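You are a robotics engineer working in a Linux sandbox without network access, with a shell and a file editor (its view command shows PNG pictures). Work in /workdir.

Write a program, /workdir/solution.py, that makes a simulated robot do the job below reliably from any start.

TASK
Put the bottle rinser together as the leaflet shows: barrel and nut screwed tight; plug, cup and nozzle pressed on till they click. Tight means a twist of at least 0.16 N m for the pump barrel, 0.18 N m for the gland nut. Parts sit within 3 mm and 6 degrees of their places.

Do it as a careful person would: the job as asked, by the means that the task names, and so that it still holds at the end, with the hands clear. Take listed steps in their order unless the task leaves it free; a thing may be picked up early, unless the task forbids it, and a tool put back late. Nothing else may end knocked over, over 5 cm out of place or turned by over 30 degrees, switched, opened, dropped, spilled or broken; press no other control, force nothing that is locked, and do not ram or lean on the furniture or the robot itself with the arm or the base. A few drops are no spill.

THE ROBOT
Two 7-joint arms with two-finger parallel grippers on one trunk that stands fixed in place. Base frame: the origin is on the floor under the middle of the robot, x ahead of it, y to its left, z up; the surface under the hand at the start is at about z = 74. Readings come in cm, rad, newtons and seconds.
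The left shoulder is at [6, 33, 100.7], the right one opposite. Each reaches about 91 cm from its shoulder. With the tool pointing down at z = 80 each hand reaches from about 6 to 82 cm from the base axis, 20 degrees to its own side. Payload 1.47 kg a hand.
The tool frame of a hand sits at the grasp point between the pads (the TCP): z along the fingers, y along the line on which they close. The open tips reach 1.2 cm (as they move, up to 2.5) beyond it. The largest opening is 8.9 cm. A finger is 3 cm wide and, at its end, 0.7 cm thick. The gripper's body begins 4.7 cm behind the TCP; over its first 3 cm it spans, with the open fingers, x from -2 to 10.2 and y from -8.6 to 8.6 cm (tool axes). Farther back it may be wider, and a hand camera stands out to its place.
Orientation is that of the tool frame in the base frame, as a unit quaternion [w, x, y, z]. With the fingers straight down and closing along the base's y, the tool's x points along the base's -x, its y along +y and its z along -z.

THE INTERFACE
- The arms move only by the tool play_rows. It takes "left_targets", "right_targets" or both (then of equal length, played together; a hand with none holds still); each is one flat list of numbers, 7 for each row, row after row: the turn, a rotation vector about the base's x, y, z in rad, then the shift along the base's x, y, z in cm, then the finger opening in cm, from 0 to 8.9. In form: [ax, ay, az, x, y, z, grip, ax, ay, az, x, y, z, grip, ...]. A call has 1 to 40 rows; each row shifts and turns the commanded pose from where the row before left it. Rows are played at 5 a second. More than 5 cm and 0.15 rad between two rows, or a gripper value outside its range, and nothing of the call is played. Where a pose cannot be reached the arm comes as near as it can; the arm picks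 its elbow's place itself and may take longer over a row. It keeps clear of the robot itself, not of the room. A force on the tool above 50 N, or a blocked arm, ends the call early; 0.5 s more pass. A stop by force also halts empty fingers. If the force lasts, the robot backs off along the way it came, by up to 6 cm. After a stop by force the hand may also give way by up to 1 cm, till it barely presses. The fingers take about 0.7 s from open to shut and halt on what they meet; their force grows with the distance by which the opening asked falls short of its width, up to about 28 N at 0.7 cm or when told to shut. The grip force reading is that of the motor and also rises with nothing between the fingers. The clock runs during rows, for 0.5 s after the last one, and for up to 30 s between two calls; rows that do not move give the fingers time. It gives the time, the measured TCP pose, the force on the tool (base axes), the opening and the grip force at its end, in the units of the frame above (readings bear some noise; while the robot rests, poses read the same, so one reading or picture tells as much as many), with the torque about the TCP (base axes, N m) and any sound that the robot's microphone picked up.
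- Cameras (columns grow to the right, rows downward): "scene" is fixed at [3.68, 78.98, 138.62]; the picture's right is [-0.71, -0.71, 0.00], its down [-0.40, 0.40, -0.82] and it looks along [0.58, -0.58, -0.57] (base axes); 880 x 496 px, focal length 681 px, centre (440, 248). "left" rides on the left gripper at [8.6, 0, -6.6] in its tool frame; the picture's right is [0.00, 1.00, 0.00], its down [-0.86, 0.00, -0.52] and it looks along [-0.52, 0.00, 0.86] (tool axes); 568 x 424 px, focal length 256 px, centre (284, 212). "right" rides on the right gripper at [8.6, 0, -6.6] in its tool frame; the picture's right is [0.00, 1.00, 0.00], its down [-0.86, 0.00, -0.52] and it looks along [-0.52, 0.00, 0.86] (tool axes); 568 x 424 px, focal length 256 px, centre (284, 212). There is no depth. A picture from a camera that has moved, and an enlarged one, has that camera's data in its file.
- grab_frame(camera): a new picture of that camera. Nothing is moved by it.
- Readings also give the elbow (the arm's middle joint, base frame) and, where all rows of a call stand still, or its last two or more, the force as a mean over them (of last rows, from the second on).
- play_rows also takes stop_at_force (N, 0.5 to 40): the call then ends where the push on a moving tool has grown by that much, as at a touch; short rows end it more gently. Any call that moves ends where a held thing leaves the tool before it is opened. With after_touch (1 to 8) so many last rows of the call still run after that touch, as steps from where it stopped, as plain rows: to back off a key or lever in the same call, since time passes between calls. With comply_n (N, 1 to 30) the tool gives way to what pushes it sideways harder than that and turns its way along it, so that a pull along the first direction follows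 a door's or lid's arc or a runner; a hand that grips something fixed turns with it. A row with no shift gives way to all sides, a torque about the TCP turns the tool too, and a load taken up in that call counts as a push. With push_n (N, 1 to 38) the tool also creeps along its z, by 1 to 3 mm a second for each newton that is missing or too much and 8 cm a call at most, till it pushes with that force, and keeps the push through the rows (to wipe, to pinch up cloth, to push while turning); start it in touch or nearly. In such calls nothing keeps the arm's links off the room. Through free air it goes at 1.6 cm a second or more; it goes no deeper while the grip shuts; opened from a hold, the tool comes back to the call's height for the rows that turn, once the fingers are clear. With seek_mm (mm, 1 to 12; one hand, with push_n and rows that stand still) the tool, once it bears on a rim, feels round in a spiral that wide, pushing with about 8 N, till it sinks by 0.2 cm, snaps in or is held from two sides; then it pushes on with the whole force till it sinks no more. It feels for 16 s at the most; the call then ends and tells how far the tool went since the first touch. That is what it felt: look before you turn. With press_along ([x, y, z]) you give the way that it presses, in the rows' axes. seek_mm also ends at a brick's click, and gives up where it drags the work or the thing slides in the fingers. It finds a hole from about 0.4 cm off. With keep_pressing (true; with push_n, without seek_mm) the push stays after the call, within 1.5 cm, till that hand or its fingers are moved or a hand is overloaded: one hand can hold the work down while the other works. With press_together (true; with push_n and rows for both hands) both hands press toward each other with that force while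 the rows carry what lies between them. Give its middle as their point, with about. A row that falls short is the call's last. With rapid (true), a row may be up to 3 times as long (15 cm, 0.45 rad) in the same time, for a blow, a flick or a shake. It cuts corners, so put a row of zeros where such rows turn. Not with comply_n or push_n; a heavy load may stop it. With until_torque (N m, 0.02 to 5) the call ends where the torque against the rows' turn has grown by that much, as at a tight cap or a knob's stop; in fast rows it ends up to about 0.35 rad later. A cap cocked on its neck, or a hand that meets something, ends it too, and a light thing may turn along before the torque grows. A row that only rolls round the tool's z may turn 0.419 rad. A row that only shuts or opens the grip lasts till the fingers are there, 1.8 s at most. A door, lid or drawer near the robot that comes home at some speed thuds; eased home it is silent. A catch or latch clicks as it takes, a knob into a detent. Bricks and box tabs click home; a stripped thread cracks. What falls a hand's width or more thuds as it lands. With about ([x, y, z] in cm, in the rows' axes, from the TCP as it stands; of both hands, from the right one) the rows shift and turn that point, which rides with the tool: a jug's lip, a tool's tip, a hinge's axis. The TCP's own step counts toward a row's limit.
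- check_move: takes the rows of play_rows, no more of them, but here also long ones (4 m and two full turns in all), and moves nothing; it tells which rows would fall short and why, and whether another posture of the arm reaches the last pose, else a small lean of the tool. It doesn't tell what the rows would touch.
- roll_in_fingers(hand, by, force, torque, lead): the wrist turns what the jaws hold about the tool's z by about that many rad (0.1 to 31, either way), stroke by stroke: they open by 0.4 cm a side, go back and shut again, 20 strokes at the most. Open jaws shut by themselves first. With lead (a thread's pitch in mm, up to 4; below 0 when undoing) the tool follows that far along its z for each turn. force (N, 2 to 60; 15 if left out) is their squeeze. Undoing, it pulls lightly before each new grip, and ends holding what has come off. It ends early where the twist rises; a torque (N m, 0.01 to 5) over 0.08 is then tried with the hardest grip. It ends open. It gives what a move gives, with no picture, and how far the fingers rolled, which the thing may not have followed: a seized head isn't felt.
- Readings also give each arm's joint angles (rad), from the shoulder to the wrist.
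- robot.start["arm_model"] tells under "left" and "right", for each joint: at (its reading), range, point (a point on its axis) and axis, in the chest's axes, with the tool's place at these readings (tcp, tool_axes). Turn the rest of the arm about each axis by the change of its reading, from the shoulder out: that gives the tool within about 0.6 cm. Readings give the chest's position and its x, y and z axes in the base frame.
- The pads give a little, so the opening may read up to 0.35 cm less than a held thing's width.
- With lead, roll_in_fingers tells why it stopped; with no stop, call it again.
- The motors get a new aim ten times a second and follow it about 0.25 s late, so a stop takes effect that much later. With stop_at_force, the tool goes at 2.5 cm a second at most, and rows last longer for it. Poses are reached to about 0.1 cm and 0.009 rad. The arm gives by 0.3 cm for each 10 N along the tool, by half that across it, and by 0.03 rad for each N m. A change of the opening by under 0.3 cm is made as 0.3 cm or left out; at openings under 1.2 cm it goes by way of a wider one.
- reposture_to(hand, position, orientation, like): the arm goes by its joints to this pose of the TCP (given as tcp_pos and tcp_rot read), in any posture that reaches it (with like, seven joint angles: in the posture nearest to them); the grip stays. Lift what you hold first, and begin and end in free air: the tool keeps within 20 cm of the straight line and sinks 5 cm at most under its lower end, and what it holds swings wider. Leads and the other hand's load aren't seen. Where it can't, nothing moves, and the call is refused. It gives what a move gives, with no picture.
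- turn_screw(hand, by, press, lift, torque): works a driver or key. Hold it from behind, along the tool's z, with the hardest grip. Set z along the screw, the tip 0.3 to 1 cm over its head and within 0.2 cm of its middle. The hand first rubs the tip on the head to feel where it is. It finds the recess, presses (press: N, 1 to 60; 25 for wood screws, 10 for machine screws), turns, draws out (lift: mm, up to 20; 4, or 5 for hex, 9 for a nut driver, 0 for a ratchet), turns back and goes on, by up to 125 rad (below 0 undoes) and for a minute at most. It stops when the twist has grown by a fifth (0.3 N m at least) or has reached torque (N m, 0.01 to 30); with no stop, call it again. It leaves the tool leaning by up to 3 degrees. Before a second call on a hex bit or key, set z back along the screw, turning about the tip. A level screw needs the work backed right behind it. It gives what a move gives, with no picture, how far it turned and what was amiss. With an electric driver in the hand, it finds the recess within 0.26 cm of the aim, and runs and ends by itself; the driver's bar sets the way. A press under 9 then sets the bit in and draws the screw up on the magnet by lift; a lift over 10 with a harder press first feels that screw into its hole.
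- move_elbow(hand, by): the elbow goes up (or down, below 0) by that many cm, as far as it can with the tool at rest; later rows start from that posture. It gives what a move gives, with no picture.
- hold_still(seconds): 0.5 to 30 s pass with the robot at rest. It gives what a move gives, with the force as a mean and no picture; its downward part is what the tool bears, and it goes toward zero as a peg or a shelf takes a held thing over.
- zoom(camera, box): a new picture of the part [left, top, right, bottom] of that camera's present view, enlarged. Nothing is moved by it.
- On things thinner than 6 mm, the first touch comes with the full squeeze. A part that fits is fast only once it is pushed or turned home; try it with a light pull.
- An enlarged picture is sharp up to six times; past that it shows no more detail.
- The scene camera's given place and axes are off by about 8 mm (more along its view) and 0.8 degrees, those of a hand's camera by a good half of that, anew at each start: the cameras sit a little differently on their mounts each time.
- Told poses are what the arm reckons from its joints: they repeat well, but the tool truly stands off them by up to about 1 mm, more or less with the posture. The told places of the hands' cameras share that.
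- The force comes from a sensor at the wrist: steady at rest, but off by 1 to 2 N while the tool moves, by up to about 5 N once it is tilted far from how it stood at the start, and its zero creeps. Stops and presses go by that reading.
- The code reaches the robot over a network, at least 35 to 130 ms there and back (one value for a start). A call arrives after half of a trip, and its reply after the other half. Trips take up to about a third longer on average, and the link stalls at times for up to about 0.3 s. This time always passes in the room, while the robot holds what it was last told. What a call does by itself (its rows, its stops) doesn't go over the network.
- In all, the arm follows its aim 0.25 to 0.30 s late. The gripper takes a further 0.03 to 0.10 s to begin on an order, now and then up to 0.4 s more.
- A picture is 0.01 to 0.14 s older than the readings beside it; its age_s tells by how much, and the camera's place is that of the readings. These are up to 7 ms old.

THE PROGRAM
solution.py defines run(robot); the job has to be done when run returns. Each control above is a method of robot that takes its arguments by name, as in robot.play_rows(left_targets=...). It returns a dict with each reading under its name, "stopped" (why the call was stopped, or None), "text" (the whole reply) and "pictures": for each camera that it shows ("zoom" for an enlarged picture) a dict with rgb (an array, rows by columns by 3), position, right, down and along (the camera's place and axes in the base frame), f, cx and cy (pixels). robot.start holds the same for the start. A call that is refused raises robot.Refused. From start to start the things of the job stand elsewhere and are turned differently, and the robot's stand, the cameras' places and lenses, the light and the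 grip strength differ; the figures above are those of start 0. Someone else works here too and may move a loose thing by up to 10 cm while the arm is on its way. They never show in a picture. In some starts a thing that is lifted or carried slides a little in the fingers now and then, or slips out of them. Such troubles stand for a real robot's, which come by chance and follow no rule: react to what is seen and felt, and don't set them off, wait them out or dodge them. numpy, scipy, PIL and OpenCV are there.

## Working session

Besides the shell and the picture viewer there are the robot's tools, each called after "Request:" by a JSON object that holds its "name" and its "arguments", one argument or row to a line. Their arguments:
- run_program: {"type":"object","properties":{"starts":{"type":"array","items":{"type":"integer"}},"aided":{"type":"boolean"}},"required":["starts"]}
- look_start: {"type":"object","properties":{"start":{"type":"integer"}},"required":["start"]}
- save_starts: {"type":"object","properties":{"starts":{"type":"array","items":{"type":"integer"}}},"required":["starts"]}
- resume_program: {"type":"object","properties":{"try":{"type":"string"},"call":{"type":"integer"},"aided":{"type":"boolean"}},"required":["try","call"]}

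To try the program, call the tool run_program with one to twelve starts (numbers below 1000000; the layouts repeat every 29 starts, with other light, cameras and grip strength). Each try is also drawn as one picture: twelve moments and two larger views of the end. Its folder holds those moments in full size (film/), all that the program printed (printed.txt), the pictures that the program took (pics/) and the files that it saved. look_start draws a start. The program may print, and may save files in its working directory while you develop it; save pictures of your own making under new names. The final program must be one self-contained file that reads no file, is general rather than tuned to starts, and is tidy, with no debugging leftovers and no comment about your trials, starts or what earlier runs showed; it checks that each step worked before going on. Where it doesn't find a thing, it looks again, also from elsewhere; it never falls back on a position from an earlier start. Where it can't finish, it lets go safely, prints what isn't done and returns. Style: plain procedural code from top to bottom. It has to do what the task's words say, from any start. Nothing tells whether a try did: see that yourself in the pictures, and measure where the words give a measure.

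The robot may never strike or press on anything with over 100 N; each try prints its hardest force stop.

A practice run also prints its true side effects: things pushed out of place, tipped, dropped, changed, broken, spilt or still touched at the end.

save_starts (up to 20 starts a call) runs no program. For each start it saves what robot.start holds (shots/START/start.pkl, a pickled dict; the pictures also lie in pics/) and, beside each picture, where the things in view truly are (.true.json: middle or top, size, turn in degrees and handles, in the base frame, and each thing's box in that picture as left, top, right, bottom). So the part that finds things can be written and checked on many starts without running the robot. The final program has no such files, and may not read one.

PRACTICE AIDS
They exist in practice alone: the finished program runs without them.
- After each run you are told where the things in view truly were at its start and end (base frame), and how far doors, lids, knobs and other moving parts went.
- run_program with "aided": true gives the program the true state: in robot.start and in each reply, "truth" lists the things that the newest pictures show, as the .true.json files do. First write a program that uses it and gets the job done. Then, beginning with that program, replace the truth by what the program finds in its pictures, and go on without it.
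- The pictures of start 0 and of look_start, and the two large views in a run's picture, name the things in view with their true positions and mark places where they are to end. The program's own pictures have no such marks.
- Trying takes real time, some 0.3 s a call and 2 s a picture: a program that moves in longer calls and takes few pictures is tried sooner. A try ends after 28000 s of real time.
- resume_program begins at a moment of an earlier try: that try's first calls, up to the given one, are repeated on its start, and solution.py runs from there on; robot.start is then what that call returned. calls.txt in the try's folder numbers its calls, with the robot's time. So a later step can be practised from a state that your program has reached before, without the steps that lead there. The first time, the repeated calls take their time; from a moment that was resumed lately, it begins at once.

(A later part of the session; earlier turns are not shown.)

```bash
cd /workdir && cat src/d_find.py
```

```text
# ---------------------------------------------------------------- finding the boards and the leaflet

def polygons_of(view, clouds):
    """A mask of the picture that covers each of these convex clouds of points."""
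    mask = np.zeros(view.rgb.shape[:2], np.uint8)
    for cloud in clouds:
        pixels = np.clip(project(view, cloud), -2e4, 2e4).astype(np.int32)
        cv2.fillConvexPoly(mask, cv2.convexHull(pixels), 1)
    return mask


def corners_of(box):
    return np.stack(np.meshgrid(*np.transpose(box)), axis=-1).reshape(-1, 3)


def finger_mask(view):
    boxes = finger_boxes(view.opening) + [[-0.12], [0.12]]
    boxes[..., 2] = np.maximum(boxes[..., 2], -5.5)
    return polygons_of(view, [carry(view.tool, corners_of(box)) for box in boxes])


def plan_view(views, level):
    """The mean of the views' pictures, laid on a level plane; rows run along x, columns along y."""
    points = np.stack(np.meshgrid(np.arange(20, 105, 0.25), np.arange(-60, 80, 0.25), [level],
                                  indexing="ij"), axis=-1)[:, :, 0]
    total = np.full(points.shape[:2] + (4,), 1e-6)
    for view in views:
        free = np.pad(1.0 - finger_mask(view)[1:-1, 1:-1], 1)
        colours = np.log(blurred(view, 1.4) + 4)
        colours -= np.median(colours[free > 0], axis=0)
        layer = sample(np.dstack([colours * free[..., None], free]), project(view, points))
        total += layer * (unit(view.camera[:3, 3] - points)[..., 2:] ** 4)
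    return (total[..., :3] / total[..., 3:]).astype(np.float32)


def find_rectangle(plan, size, level, sides, taken=()):
    """Where a rectangle's rim is highest in the plan, against what lies outside these sides."""
    x, y = np.mgrid[-100:101, -100:101] * 0.25
    best = (-np.inf,)
    for yaw in np.radians(np.arange(-24, 25, 1.5)):
        along, across = x * np.cos(yaw) + y * np.sin(yaw), y * np.cos(yaw) - x * np.sin(yaw)
        beyond = np.array([-along, along, -across, across]) - np.repeat(size, 2)[:, None, None] / 2
        outside, wanted = beyond.max(axis=0), np.isin(beyond.argmax(axis=0), sides)
        pattern = -np.sign(outside) * np.clip(1.3 - np.abs(outside), 0, 0.5) * wanted
        score = cv2.filter2D(plan, -1, (pattern - pattern.sum() * abs(pattern) / abs(pattern).sum()))
        for pose in taken:
            spot = np.round((pose[1::-1, 3] - [-60, 20]) / 0.25).astype(int)
            cv2.circle(score, spot.tolist(), 80, -1e9, -1)
        row, column = np.unravel_index(score.argmax(), score.shape)
        if score[row, column] > best[0]:
            best = score[row, column], frame([20 + row / 4, column / 4 - 60, level], turn(UP * yaw))
    return best[1]


def find_furniture(views):
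    plan = plan_view(views, TABLE + 1)
    wooden = np.abs(plan[..., 0] + plan[..., 2] - 2 * plan[..., 1]) < 0.25
    brown = np.clip(plan[..., 0] - plan[..., 1], -0.1, 0.15) * 3 - np.clip(plan[..., 1], -0.8, 0.3)
    brown = np.where(wooden, brown, 0.3).astype(np.float32)
    rig.boards = {}
    for name, size in BOARDS.items():
        pose = find_rectangle(brown, size, TABLE + 1, (0, 1, 2, 3), rig.boards.values())
        fits = [fit(name, pose @ frame([0, aside, 0]), views, (0.3, 0.12), ON_TABLE)
                for aside in (-0.6, 0, 0.6)]
        rig.boards[name] = max(fits, key=lambda f: sum(agreement(name, f, view) for view in views))
    plan = plan_view(views, TABLE)
    pale = np.clip(plan[..., 2] - plan[..., 0], 0, 0.2) * (np.arange(len(plan)) > 220)[:, None]
    pose = find_rectangle(pale.astype(np.float32), (6, 42), TABLE, (0, 2, 3)) @ frame([-3, 0, 0])
    rig.leaflet = fit("leaflet", pose, views, (0.5, 0.25, 0.12), ON_TABLE)
    rig.ground = np.full(MAP_SHAPE, TABLE, np.float32)
    for name, pose in rig.boards.items():
        paint(rig.ground, carry(pose, rim_of(name)), TABLE + 1)
        for x, y, radius, height, hole in PEGS[name]:
            paint(rig.ground, carry(pose, [x, y, 0] + radius * CIRCLE), TABLE + 1 + height)
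            if hole:
                paint(rig.ground, carry(pose, [x, y, 0] + hole * CIRCLE), TABLE + 1)
    for share in np.linspace(0, 1, 120):
        x, y, z = share * LEAFLET[0] + (1 - share) * LEAFLET[1]
        paint(rig.ground, carry(rig.leaflet, [(x, y, 0), (x, -y, 0), (20, -y, 0), (20, y, 0)]), TABLE + z)


# ---------------------------------------------------------------- height maps

MAP_CORNER, MAP_SHAPE, MAP_CELL = np.array([0, -90]), (1200, 1900), 0.1
CIRCLE = np.array([heading(angle) for angle in np.linspace(0, 2 * np.pi, 32, endpoint=False)])


def cells_of(points):
    cells = np.round((points[..., :2] - MAP_CORNER) / MAP_CELL).astype(np.int32)
    cells = np.clip(cells, 0, np.array(MAP_SHAPE) - 1)
    return cells[..., 0], cells[..., 1]


def paint(heights, corners, height):
    cv2.fillConvexPoly(heights, np.stack(cells_of(corners)[::-1], axis=1), float(height))


def rest_error(name, pose):
    """How far the part floats over what it could lie on, or is sunk into it."""
    points = carry(pose, surface_of(name, 0.08 * size_of(name)))
    gaps = points[:, 2] - rig.ground[cells_of(points + 0.2 * CIRCLE[::8, None])]
    return max(gaps.min(), -gaps.max(axis=0).min(), 0)


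# ---------------------------------------------------------------- finding the parts

def scale_of(view):
    """About how many pixels a cm takes on the table."""
    ray = view.camera[:3, :3] @ np.r_[(view.rgb.shape[1::-1] - 2 * view.centre) / 2 / view.f, 1]
    return view.f * -ray[2] / (view.camera[2, 3] - TABLE - 2)


def colour_masks(view, colour):
    """Masks of what looks like this colour, from a lenient one to a strict one."""
    picture = np.log(blurred(view, scale_of(view) / 40) + 4)
    red, blue = picture[..., 0] - picture[..., 1], picture[..., 2] - picture[..., 1]
    if colour == "red":
        return [(red > 0.3) & (red + blue > level) for level in (0.25, 0.5)]
    if colour == "orange":
        return [(red > level) & (red + blue < 0.35) & (2 * red + blue > 0) for level in (0.48, 0.56)]
    if colour == "yellow":
        return [(blue < level) & (red > 0) & (red < 0.55) for level in (-0.65, -0.9)]
    if colour == "green":
        return [(red < level) & (blue < 0) for level in (0.0, -0.15)]
    if colour == "blue":
        return [(blue > level) & (blue > red + level) for level in (-0.12, -0.03, 0.08)]
    if colour == "black":
        return [(picture.max(axis=2) < np.log(level)) & (abs(red + blue) < 0.25) & (blue < 0.1)
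                for level in (80, 64, 50, 40, 31)]
    if colour == "white":
        pale = blue - red
        plain = (abs(red + blue) < 0.2) & (pale < 0)
        return [plain & (pale > level) for level in np.median(pale) + np.arange(-0.03, 0.3, 0.04)]
    speckles = speckle_in(view), speckle_in(view, cv2.MORPH_BLACKHAT)
    return [speckle > level for speckle in speckles for level in (0.07, 0.12, 0.2, 0.33)]


def disc(radius):
    return cv2.getStructuringElement(cv2.MORPH_ELLIPSE, (2 * int(radius) + 3,) * 2)


def speckle_in(view, kind=cv2.MORPH_TOPHAT):
    """How much the picture glitters round each pixel, as bright steel does."""
    scale = scale_of(view)
    grey = np.log(blurred(view, scale / 45)[..., 1] + 10)
    glints = cv2.morphologyEx(grey, kind, disc(0.12 * scale))
    return cv2.morphologyEx(glints, cv2.MORPH_CLOSE, disc(0.2 * scale))


def outlines_in(view, colour, covered):
    """Each patch of the colour as the planes through the eye that touch it from all sides.

    A plane is (normal, offset, weight); it weighs little where something cuts the patch off.
    """
    cut = cv2.dilate(np.pad(covered[1:-1, 1:-1], 1, constant_values=1), np.ones((7, 7)))
    sides = np.array([heading(a)[:2] for a in np.arange(24) * np.pi / 12])
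    speck = disc((0.1 if colour == "steel" else 0.04) * scale_of(view))
    outlines = []
    for mask in colour_masks(view, colour):
        mask = cv2.morphologyEx((mask & (covered == 0)).astype(np.uint8), cv2.MORPH_OPEN, speck)
        for contour in cv2.findContours(mask, cv2.RETR_LIST, cv2.CHAIN_APPROX_SIMPLE)[0]:
            if cv2.contourArea(contour, True) < -(0.4 * scale_of(view)) ** 2:
                touch = contour[(contour[:, 0] @ sides.T).argmax(axis=0), 0]
                offsets = ((touch - view.centre) * sides).sum(axis=1) + 0.5
                normals = unit(np.c_[sides, -offsets / view.f]) @ view.camera[:3, :3].T
                weights = np.where(cut[touch[:, 1], touch[:, 0]], 1e-3, 1.0)
                outlines.append(np.c_[normals, normals @ view.camera[:3, 3], weights])
    return outlines


def extent_of(name, axes, normals):
    """How far a part with each of these axes reaches from its middle along each normal."""
    section = SECTIONS[name] if name != "grid" else np.r_[SECTIONS[name], SECTIONS["hub"]]
    radii, heights = cv2.convexHull(section.astype(np.float32))[:, 0].T
    cosines = (axes @ normals.T)[..., None]
    return (cosines * (heights - height_of(name) / 2)
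            + np.sqrt(np.maximum(1 - cosines ** 2, 0)) * radii).max(axis=2)


def axes_to_try(name, count):
    """Axes spread evenly over all the ways that the part may lie; the first is upright."""
    lowest = {"bowl": 1, "grid": 0.9, "seal": 0, "strainer": 0, "spring": 0}.get(name, -1)
    rises = np.linspace(1, lowest, int(count * (1 - lowest) / 2) + 1)
    angles, flat = 2.39996 * np.arange(len(rises)), np.sqrt(1 - rises ** 2)
    return np.c_[flat * np.cos(angles), flat * np.sin(angles), rises]


def fit_outline(name, planes, axes, floor=TABLE + 0.6, firmness=0.02):
    """For each axis, where the part's middle lies within the planes, and how well it fits."""
    planes = np.r_[planes, [[0, 0, -1, -floor, firmness]]]
    normals, weights = planes[:, :3], planes[:, 4]
    wanted = planes[:, 3] - extent_of(name, axes, normals)
    tolerance = 0.07 + 0.025 * size_of(name)
    trust = np.ones_like(wanted)
    for width in (8, 4, 2, 1.5):
        weighted = (trust * weights)[:, None] * normals.T
        middles = np.linalg.solve(weighted @ normals, weighted @ wanted[..., None])[..., 0]
        misses = (middles @ normals.T - wanted) / tolerance
        trust = 1 / (1 + (misses / width) ** 2) ** 2
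        trust[:, -1] = 1
    quality = (1 / (1 + misses[:, :-1] ** 2)) @ weights[:-1] / (0.3 + 0.7 * weights[:-1]).sum()
    return middles, quality / (1 + (misses[:, -1] * tolerance / 2.5) ** 4)


def pose_from(name, middle, axis):
    return frame(middle - axis * height_of(name) / 2, tipped(axis))


def covered_in(view, name):
    """Where the fingers, or things that could be taken for the part, are in the picture."""
    clouds = [carry(rig.leaflet, LEAFLET)] if COLOURS[name] in ("white", "steel") else []
    if name == "ball":
        clouds += [(carry(pose, surface_of(other, 0.5)) + 0.25 * CIRCLE[::8, None]).reshape(-1, 3)
                   for other, pose in rig.loose.items()
                   if other not in ("ball", "bowl") and in_sight(view, pose[:3, 3], 1)]
    return finger_mask(view) | polygons_of(view, clouds)


def on_table(point):
    return 20 < point[0] < 95 and abs(point[1]) < 75 and rig.ground[cells_of(point)] < TABLE + 4


def sightings_of(name, views):
    """Patches in the shape of the part as (quality, middle, view's index, planes), best first."""
    found, axes = [], axes_to_try(name, 150)
    for index, view in enumerate(views):
        for planes in outlines_in(view, COLOURS[name], covered_in(view, name)):
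            if fit_outline(name, planes, axes[::12])[1].max() > 0.1:
                middles, quality = fit_outline(name, planes, axes)
                found.append((quality.max(), middles[quality.argmax()], index, planes))
    found = [s for s in found if s[0] > 0.25 and on_table(s[1])]
    return sorted(found, key=lambda s: -s[0])


def in_sight(view, point, share=0.48):
    pixel = project(view, point) / view.rgb.shape[1::-1]
    return (abs(pixel - 0.5) < share).all() and not behind_fingers(view, point[None], 0.2)[0]


def ball_places(views):
    """Small pale and glittering spots as (score, pose), best first."""
    points = np.stack(np.meshgrid(np.arange(24, 88, 0.15), np.arange(-55, 65, 0.15), [0],
                                  indexing="ij"), axis=-1)[:, :, 0]
    floor = cv2.morphologyEx(rig.ground[cells_of(points)], cv2.MORPH_OPEN, disc(8))
    points[..., 2] = floor + 0.95
    total, count = np.zeros((2,) + floor.shape)
    for view in views:
        picture = np.log(blurred(view, 1) + 4)
        free = np.pad(1 - covered_in(view, "ball")[1:-1, 1:-1], 1).astype(np.float32)
        pale = np.clip(picture[..., 2] - picture[..., 0], -0.8, 0)
        pale, glitter, free = np.moveaxis(sample(np.dstack([pale, speckle_in(view), free]),
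                                                 project(view, points)), 2, 0)
        pale, glitter = (cv2.morphologyEx(cv2.GaussianBlur(layer, (0, 0), 1.6), cv2.MORPH_TOPHAT, disc(6))
                         for layer in (pale, glitter))
        free = cv2.erode(free, disc(1))
        total += np.tanh(3.2 * np.sqrt(pale * glitter)) * free
        count += free
    score, found = total / np.maximum(count, 1.5), []
    for _ in range(5):
        best = np.unravel_index(score.argmax(), score.shape)
        found.append((score[best], frame([*points[best][:2], floor[best]])))
        cv2.circle(score, (int(best[1]), int(best[0])), 12, 0, -1)
    return found


def best_pose(name, planes, views, presence):
    """The pose that best explains the planes and the views' edges, as (score, pose)."""
    axes, options = axes_to_try(name, 3000), []
    middles, quality = fit_outline(name, planes, axes)
    left = quality * (quality > 0.6 * quality.max())
    while left.max() > 0 and len(options) < 4:
        best = left.argmax()
        left *= axes @ axes[best] < 0.9
        options.append((quality[best], pose_from(name, middles[best], axes[best]), FREE))
    for floor in np.unique(rig.ground[cells_of(middles[quality.argmax()] + CIRCLE)].clip(0, TABLE + 2.5)):
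        for chosen in (axes[:1], np.r_[CIRCLE, CIRCLE @ turn(UP * np.pi / 32)]):
            middles, quality = fit_outline(name, planes, chosen, floor, 1e4)
            best = quality.argmax()
            if quality[best] > 0.4 * options[0][0]:
                options.append((quality[best], pose_from(name, middles[best], chosen[best]), SETTLED))
    results = []
    for quality, pose, slack in options:
        score = quality * presence
        if name != "spring":
            pose = fit(name, pose, views, (0.25, 0.12, 0.06), slack)
            score = 0.3 * score + 0.7 * np.mean([agreement(name, pose, view) for view in views])
        score *= 1 - 0.4 * min(rest_error(name, pose), 0.7) - 0.08 * (pose[2, 2] < -0.7)
        results.append((score * (1.05 if slack == SETTLED else 1), pose))
    return max(results, key=lambda result: result[0])


def locate(name, views):
    """The part's most likely poses in these views as (score, pose), best first."""
    if name == "ball":
        return ball_places(views)
    sightings, results = sightings_of(name, views), []
    while sightings and len(results) < 4:
        spot = sightings[0][1]
        near = [(s[3][:, :3] @ spot - s[3][:, 3]).max() < 0.4 or s is sightings[0] for s in sightings]
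        group = {s[2]: s[3] for s, close in reversed(list(zip(sightings, near))) if close}
        sightings = [s for s, close in zip(sightings, near) if not close]
        seeing = [view for index, view in enumerate(views) if index in group or in_sight(view, spot)]
        presence = len(group) / max(len(seeing), 2)
        results.append(best_pose(name, np.concatenate(list(group.values())), seeing, presence))
    return sorted(results, key=lambda result: -result[0])
```

```bash
cd /workdir && cat dev/tools.py dev/x1.py dev/x2.py dev/e21.py
```

```text
# ======================== development helpers
import pickle as _pk, time as _tm, os as _os, re as _re
from PIL import Image as _Im
np.set_printoptions(precision=3,suppress=True,linewidth=200)
_LOG=[]
def log(*a):
    t=rig.reading.get('time',0) if hasattr(rig,'reading') else 0
    with open('log.txt','a') as f: print(f'[{t:.0f}s #{getattr(rig,"ncall",0)}]',*a,file=f)
def overlay(view,items,name=None):
    im=view.rgb.copy()
    for it in items:
        P,_=edges_in(view,*it)
        for u in project(view,P): cv2.circle(im,(int(u[0]*16),int(u[1]*16)),10,(0,255,255),-1,cv2.LINE_AA,4)
    if name: _Im.fromarray(im).save(name+'.jpg',quality=90)
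    return im
def keep(view,name):
    d=dict(vars(view)); d['blurred']={}; _pk.dump(d,open(name+'.pkl','wb'))
def loadview(f): return SimpleNamespace(**_pk.load(open(f,'rb')))
def brief(r,h):
    ex=[l for l in r['text'].split('\n') if not l.startswith(('chest','left_','right_','time','left joints','right joints'))]
    return f"{h} p{np.array(r[h+'_tcp_pos'])} F{r.get(h+'_mean force',r[h+'_contact_force'])} M{r[h+'_torque']} gap {r[h+'_finger_gap']} {r[h+'_finger_force']} "+' | '.join(ex)
def sheet(ims,path,cols=3,scale=1):
    ims=[cv2.resize(i,(int(568*scale),int(424*scale)),interpolation=cv2.INTER_AREA) for i in ims]
    while len(ims)%cols: ims.append(np.zeros_like(ims[0]))
    _Im.fromarray(np.vstack([np.hstack(ims[j:j+cols]) for j in range(0,len(ims),cols)])).save(path)

def begin(robot):
    start = robot.start if 'left' in robot.start.get('pictures',{}) else _pk.load(open('/workdir/shots/0/start.pkl','rb'))
    rig.robot, rig.reading = robot, dict(start)
    rig.chest = frame(start["chest position"], np.array(start["chest axes"]).T)
    rig.arms = {h: {k: np.array(v, float) for k, v in start["arm_model"][h].items()} for h in HANDS}
    rig.grip = dict.fromkeys(HANDS, OPEN)
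    rig.told_mount, rig.mount, rig.focal, rig.picture_size = {}, {}, {}, {}
    for hand in HANDS:
        picture = start["pictures"][hand]
        axes = CAMERA_AXES
        tool = frame(start[hand + "_tcp_pos"], camera_pose(picture)[:3, :3] @ axes.T)
        rig.told_mount[hand] = rig.mount[hand] = inverse(tool) @ camera_pose(picture)
        rig.focal[hand], rig.picture_size[hand] = picture["f"], np.array(picture["rgb"].shape[1::-1])
    rig.reading.update(robot.start)
    if hasattr(robot,'hold_still'): call('hold_still',seconds=0.5)
    rig.aim={}; rig.aim_weight={}
    for h in HANDS: reset_aim(h)
_call0=call
def call(control,**a):
    r=_call0(control,**a); rig.ncall=getattr(rig,'ncall',0)+1
    h=a.get('hand') or ('left' if 'left_targets' in a else 'right' if 'right_targets' in a else None)
    if h and 'time' in r and (r['stopped'] or len(a)>1 and control!='reposture_to' or 'sound' in r['text']):
        log('   ',control,{k:v for k,v in a.items() if 'targets' not in k},brief(r,h))
    return r
def aim_at(target,dist,yaw,pitch):
    T=pointing_down([0,0,0],yaw,pitch); C=T@rig.mount['left']
    return shifted(T,np.array(target)-dist*C[:3,2]-C[:3,3])
def calibrate(hand,bowl):
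    side=1 if hand=='left' else -1
    away=bowl[:3,3]-shoulder_of(hand); base=np.arctan2(away[1],away[0]); views=[]
    for yaw,pitch,dist in ((0.5,0,24),(1.5,-0.25,30),(1.5,0.3,24),(2.5,0,32),(3.5,0,24),(4.5,0,26)):
        g=aim_at(bowl[:3,3]+3*UP,dist,base+side*yaw,pitch)
        if posture_for(hand,g) is None: log('skip',yaw); continue
        cross_over(hand,g); rest(hand,0.8); views.append(zoom_on(hand,bowl[:3,3]+4*UP,10))
    total=np.zeros(9); m0=rig.mount[hand]; b0=bowl; slack=np.array([.5]*3+[.01]*3+[1,1,1.])
    for reach in np.repeat([0.8,0.4,0.2,0.1,0.05],2):
        S=[];Ms=[];W=[]
        for v in views:
            P,D=edges_in(v,'bowl',bowl); ways,miss,st=match_edges(v,P,D,reach)
            S.append(np.c_[-motion_slopes(P,ways,v.camera),ways]);Ms.append(miss);W.append(st)
        total+=robust_step(np.concatenate(S),np.concatenate(Ms),np.concatenate(W),reach,slack,total)
        rig.mount[hand]=m0@nudge(total[:6]); bowl=shifted(b0,total[6:])
        for v in views: v.camera=v.tool@rig.mount[hand]
    log('calib',hand,total[:6],bowl[:3,3],[round(agreement('bowl',bowl,v),2) for v in views])
    for k,v in enumerate(views):
        keep(v,f'cal_{hand}_{k}'); log('    alone',fit('bowl',bowl,[v],[0.1,0.05],[1,1,1,1e-4,1e-4,1e-4])[:3,3]-bowl[:3,3])
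    overlay(views[0],[('bowl',bowl)],'cal_'+hand)
    return bowl
PARK={'left':pointing_down([28,42,100],1.4),'right':pointing_down([28,-42,100],-1.4)}
def up(hand,z):
    T=tool_pose(hand); move(hand,shifted(T,UP*(z-T[2,3])))
def park(hand):
    up(hand,max(98,tool_pose(hand)[2,3])); cross_over(hand,PARK[hand])
TRUE={'strainer':[51.6,49.2,75],'seal':[49.5,39.2,75],'ball':[50.3,-6.5,75],'spring':[50.8,1.6,75],'plunger':[72.9,-3.1,75],'bush':[50.4,6.7,75],'grid':[66.2,48.6,75],'plug':[49.4,-12.5,75],'barrel':[66.8,9.0,75],'cup':[75.4,-15.1,75],'nut':[65.2,-18.5,74],'nozzle':[59.9,-20.1,74]}
FLAT=[1,1,1,1e-4,1e-4,1e-4]
def save(tag):
    d={k:v for k,v in vars(rig).items() if k not in('robot','reading','ncall')}
    _pk.dump(d,open(f'/workdir/tmp/ck_{tag}.pkl','wb')); log('CHECKPOINT',tag,'call',rig.ncall)
def load(tag):
    vars(rig).update(_pk.load(open(f'/workdir/tmp/ck_{tag}.pkl','rb')))
    for h in HANDS: reset_aim(h)
SHOTS=[]
def shot(v,items,label=''):
    im=overlay(v,items); cv2.putText(im,label,(5,20),0,0.6,(255,255,0),2); SHOTS.append(im); sheet(list(SHOTS),'sheet.jpg',3,0.75)
def P(T): return f'{T[:3,3]} tilt {np.degrees(T[:2,2])}'
def radial(hand,p):
    a=np.array(p)-shoulder_of(hand); return np.arctan2(a[1],a[0])
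def pick(hand,name,hold,width,yaw,pitch=0.0,squeeze=None,pose=None):
    """hold: height of the finger tips above the part's foot"""
    pose=frame(TRUE[name]) if pose is None else pose
    def grasp(pose):
        g=pointing_down(pose[:3,3]+hold*UP,yaw,pitch); return g@frame([0,0,-tip_reach(width)])
    g=grasp(pose); up(hand,max(97,tool_pose(hand)[2,3]))
    rig.grip[hand]=min(width+3,OPEN); hov=shifted(g,UP*(height_of(name)-hold+3))
    cross_over(hand,shifted(hov,UP*max(0,94-hov[2,3]))); move(hand,hov); rest(hand)
    v=zoom_on(hand,middle_of(name,pose),max(radius_of(name),height_of(name)/2)*1.3+0.5)
    if name!='spring': pose=fit(name,pose,[v],[.3,.15,.07,.04],[1,1,.05,1e-4,1e-4,1e-4])
    log('see',name,P(pose),agreement(name,pose,v)); g=grasp(pose)
    set_grip(hand,min(width+1.2,OPEN)); move(hand,g,1.5,stop_at_force=8); rest(hand)
    held=inverse(tool_pose(hand))@pose
    set_grip(hand,0 if squeeze is None else width-squeeze); log('gap',opening_of(hand),rig.reading[hand+'_finger_force'],'held',held[:3,3]); held[1,3]=0
    if name=='seal': held=np.diag([1,opening_of(hand)/3.6,1,1])@held
    move(hand,shifted(g,3*UP),1); rest(hand)
    return inhand(hand,name,held)
def inhand(hand,name,held,show=False):
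    v=zoom_on(hand,middle_of(name,tool_pose(hand)@held),max(radius_of(name),height_of(name)/2)*1.3+0.5); keep(v,'in_'+name)
    if name=='spring': shot(v,[],name); return held
    p=fit(name,v.tool@held,[v],[.2,.1,.05,.03],[.3,.1,.1,.01,.05,1e-4],basis=v.tool); h2=inverse(v.tool)@p
    log('inhand',name,h2[:3,3],np.degrees(h2[:2,2]),'was',held[:3,3],round(agreement(name,p,v),2))
    if show: shot(v,[(name,p)],'in '+name)
    return h2
def tool_for(held,target,yaw):
    """tool pose that puts the held part's axis upright at target, camera yaw about as given"""
    T=pointing_down([0,0,0],yaw); ax=unit((T@held)[:3,2]); T=frame(axes=tipped(ax).T)@T
    return shifted(T,np.array(target)-(T@held)[:3,3])
def see_bowl(hand,others=(),show=None):
    v=zoom_on(hand,rig.bowl[:3,3]+4*UP,10); b=fit('bowl',rig.bowl,[v],[.4,.2,.1,.05],FLAT,others=others)
    log('bowl',b[:3,3],'moved',b[:3,3]-rig.bowl[:3,3],round(agreement('bowl',b,v,others),2))
    if show: shot(v,[('bowl',b,others)],show)
    rig.bowl=b; return b
def hover(hand,name,held,off,z,yaw,high=92):
    g=tool_for(held,rig.bowl[:3,3]+off+z*UP,yaw)
    up(hand,max(high,g[2,3]+3)); cross_over(hand,shifted(g,UP*(max(high,g[2,3]+3)-g[2,3]))); move(hand,g,2); rest(hand)
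    held=inhand(hand,name,held,True); see_bowl(hand,[(name,tool_pose(hand)@held)])
    return held
def lower(hand,name,held,off,z,yaw,force=3,step=0.25):
    g=tool_for(held,rig.bowl[:3,3]+off+z*UP,yaw)
    move(hand,shifted(g,UP*(rig.aim[hand][2,3]-g[2,3]))); f0=rest(hand)
    r=move(hand,g,step,stop_at_force=force); f=rest(hand)
    log('lowered',name,'to',(tool_pose(hand)@held)[:3,3]-rig.bowl[:3,3]-off,'F',f-f0,r['stopped'])
def check(hand,name,off,z,others=()):
    p=frame(rig.bowl[:3,3]+off+z*UP); v=zoom_on(hand,middle_of(name,p),max(radius_of(name),height_of(name)/2)*1.3+1); keep(v,'ck_'+name)
    q=fit(name,p,[v],[.3,.15,.07,.04],[.3,.3,.5,.05,.05,1e-4],others=others)
    log('check',name,q[:3,3]-rig.bowl[:3,3]-off,np.degrees(q[:2,2]),round(agreement(name,q,v,others),2)); shot(v,[(name,q,others)],'done '+name); return q
def rel(hand,opening,rise=6):
    set_grip(hand,opening); move(hand,shifted(rig.aim[hand],rise*UP),1.5); rest(hand)
Z=np.zeros(3)
def align(hand,goal,point,within=0.03,gain=0.4):
    aim=goal; offs=[]
    for k in range(10):
        play(hand,rows_through(hand,[shifted(aim,0.4*UP),aim][k==0:],1.0)); before=rig.aim[hand]; rest(hand)
        off=(carry(tool_pose(hand),point)-carry(goal,point))*[1,1,0]; offs.append(round(float(np.linalg.norm(off)),3))
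        if np.linalg.norm(off)<within+0.002*k: break
        aim=shifted(rig.aim[hand],before[:3,3]-rig.aim[hand][:3,3]-gain*off)
    log('aligned',offs); return k
def seal_pose(h):
    oth=[('strainer',frame(rig.bowl[:3,3]+0.8*UP)),('bowl',rig.bowl)]
    v=zoom_on(h,rig.bowl[:3,3]+2.5*UP,3.2); c=[]
    c.append(frame(rig.bowl[:3,3]+1.35*UP))
    for a in np.arange(16)*np.pi/8:
        ax=np.cos(0.63)*UP-np.sin(0.63)*heading(a); c.append(frame(rig.bowl[:3,3]+2.69*UP-0.11*heading(a),tipped(ax)))
    c=[fit('seal',p,[v],[.2,.1,.05],[.3,.3,.3,.2,.2,1e-4],others=oth) for p in c]
    s=[agreement('seal',p,v,oth) for p in c]; p=c[int(np.argmax(s))]
    log('seal',np.round(s,2),p[:3,3]-rig.bowl[:3,3],p[:3,2]); shot(v,[('seal',p,oth)],'seal'); return p
def sweep(h,p):
    high=-unit(p[:3,2]*[1,1,0]); az=np.arctan2(high[1],high[0]); log('high side',az)
    yaw=az if posture_for(h,pointing_down([37,3,80],az)) is not None else az+np.pi
    g=pointing_down(rig.bowl[:3,3]+UP*(3.33+tip_reach(0))-2.0*high,yaw)
    rig.grip[h]=0; cross_over(h,shifted(g,3*UP)); move(h,g,0.5,stop_at_force=3)
    move(h,shifted(g,high*1.8),0.3,stop_at_force=3); rel(h,1,5); set_grip(h,6); see_bowl(h); return seal_pose(h)
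def stack():
    b=rig.bowl
    return [(n,shifted(b,z*UP)) for n,z in rig.fitted]
def see_bowl(hand,others=(),show=None):
    others=list(others)+stack()
    v=zoom_on(hand,rig.bowl[:3,3]+4*UP,10); b=fit('bowl',rig.bowl,[v],[.4,.2,.1,.05],FLAT,others=others)
    log('bowl',b[:3,3],'moved',b[:3,3]-rig.bowl[:3,3],round(agreement('bowl',b,v,others),2))
    if show: shot(v,[('bowl',b,others)],show)
    rig.bowl=b; return b
def snap(h,z,r=3,label=''):
    shot(zoom_on(h,rig.bowl[:3,3]+z*UP,r),[],label)
def side(z,h='right',yaw=-1.2,r=6,label='side',dist=24):
    g=aim_at(rig.bowl[:3,3]+z*UP,dist,yaw+np.pi,0.0); 
    g=aim_at(rig.bowl[:3,3]+z*UP,dist,yaw,-0.0)
    cross_over(h,g); rest(h); v=zoom_on(h,rig.bowl[:3,3]+z*UP,r); keep(v,'side'); shot(v,[],label); return v
def lean_grip(z,yaw,pitch,gx,gz):
    T=pointing_down(rig.bowl[:3,3]+z*UP,yaw,-pitch); return T@frame([-gx,0,-gz])
def orbit(h,angle,step=0.14,lead=0.0):
    n=int(np.ceil(abs(angle)/step)); c=frame(rig.bowl[:3,3])
    return rows_through(h,[c@frame(UP*lead*a/2/np.pi,turn(UP*a))@inverse(c)@rig.aim[h] for a in angle*np.arange(1,n+1)/n],3)
def twist(h):
    F=rest(h); M=np.array(rig.reading[h+'_torque']); r=(tool_pose(h)[:3,3]-rig.bowl[:3,3])/100
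    return np.r_[F,M[2]+np.cross(r,F)[2]]
def press_dir(h,lean=0.2): return (-UP-lean*heading(radial(h,rig.bowl[:3,3]))).tolist()
NAMES={'rinser bowl':'bowl','strainer ring':'strainer','seal ring':'seal','valve ball':'ball','spring':'spring','plunger':'plunger','guide bush':'bush','drip grid':'grid','drain plug':'plug','pump barrel':'barrel','gland nut':'nut','bottle cup':'cup','spray nozzle':'nozzle'}
def wide_view(hand):
    size=rig.picture_size[hand]; half=size/2; tiles=[]
    for corner in ((0,0),(1,0),(0,1),(1,1)):
        r=call('zoom',camera=hand,box=np.r_[half*corner,half*corner+half].tolist()); tiles.append(view_of(hand,r['pictures']['zoom']))
        for t in r.get('truth',[]) if isinstance(r.get('truth'),list) else []: TR[t['name']]=t
    v=tiles[0]; v.rgb=np.vstack([np.hstack([t.rgb for t in tiles[k:k+2]]) for k in (0,2)]); return v
TR={}
def look_options(p):
    out=[]
    for h in HANDS:
        for yaw in np.arange(16)*np.pi/8:
            for pitch in (0,0.25,-0.25,-0.45):
                g=aim_at(p,25,yaw,pitch)
                g=shifted(g,UP*max(0,89-g[2,3]))
                pts=carry(g,[[x,y,z] for x in(-5,11) for y in(-9,9) for z in(-5,-25)]+[[0,5,2],[0,-5,2]])
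                if (pts[:,0]-(78+0.45*(pts[:,2]-74))).max()>0: continue
                if (h=='left' and p[1]<-15) or (h=='right' and p[1]>15): continue
                j=posture_for(h,g)
                if j is not None: out.append((h,yaw,pitch,g,j))
    return out
def run(robot):
    begin(robot); out=[]; close={}
    for h in HANDS: reposture(h,PARK[h],posture_for(h,PARK[h]))
    for h,ys in (('left',(44,22,0)),('right',(-2,-24))):
        for y in ys:
            cross_over(h,pointing_down([57,y,100],np.pi/2*(1 if h=='left' else -1))); rest(h); v=wide_view(h); out.append(dict(vars(v)))
        park(h)
    st={k:v for k,v in robot.start.items() if k!='pictures'}
    parts={NAMES[k]:np.array(t['centre']) for k,t in TR.items() if k in NAMES}
    for h in HANDS:
        todo=[n for n,p in parts.items() if (p[1]>2)==(h=='left')]
        plan=[]
        for n in todo:
            o=[x for x in look_options(parts[n]) if x[0]==h]
            if len(o)<2: log('no look',n); continue
            pairs=[(abs(np.cos(a[1]-b[1]))+abs(a[2])+abs(b[2])+0.05*(abs(a[4][6])+abs(b[4][6])),i,k) for i,a in enumerate(o) for k,b in enumerate(o) if a[4][6]<b[4][6]]
            _,i,k=min(pairs); plan+=[(0,n,o[i]),(1,n,o[k])]
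        for _,n,o in sorted(plan,key=lambda x:x[0]):
            cross_over(h,o[3],4.8); rest(h)
            v=zoom_on(h,parts[n],np.hypot(radius_of(n),height_of(n)/2)*1.1+1.5); close.setdefault(n,[]).append(dict(vars(v)))
        park(h)
    _pk.dump(dict(views=out,mount=rig.mount,start=st,truth=TR,close=close,pictures=robot.start['pictures']),open('survey.pkl','wb'))
```

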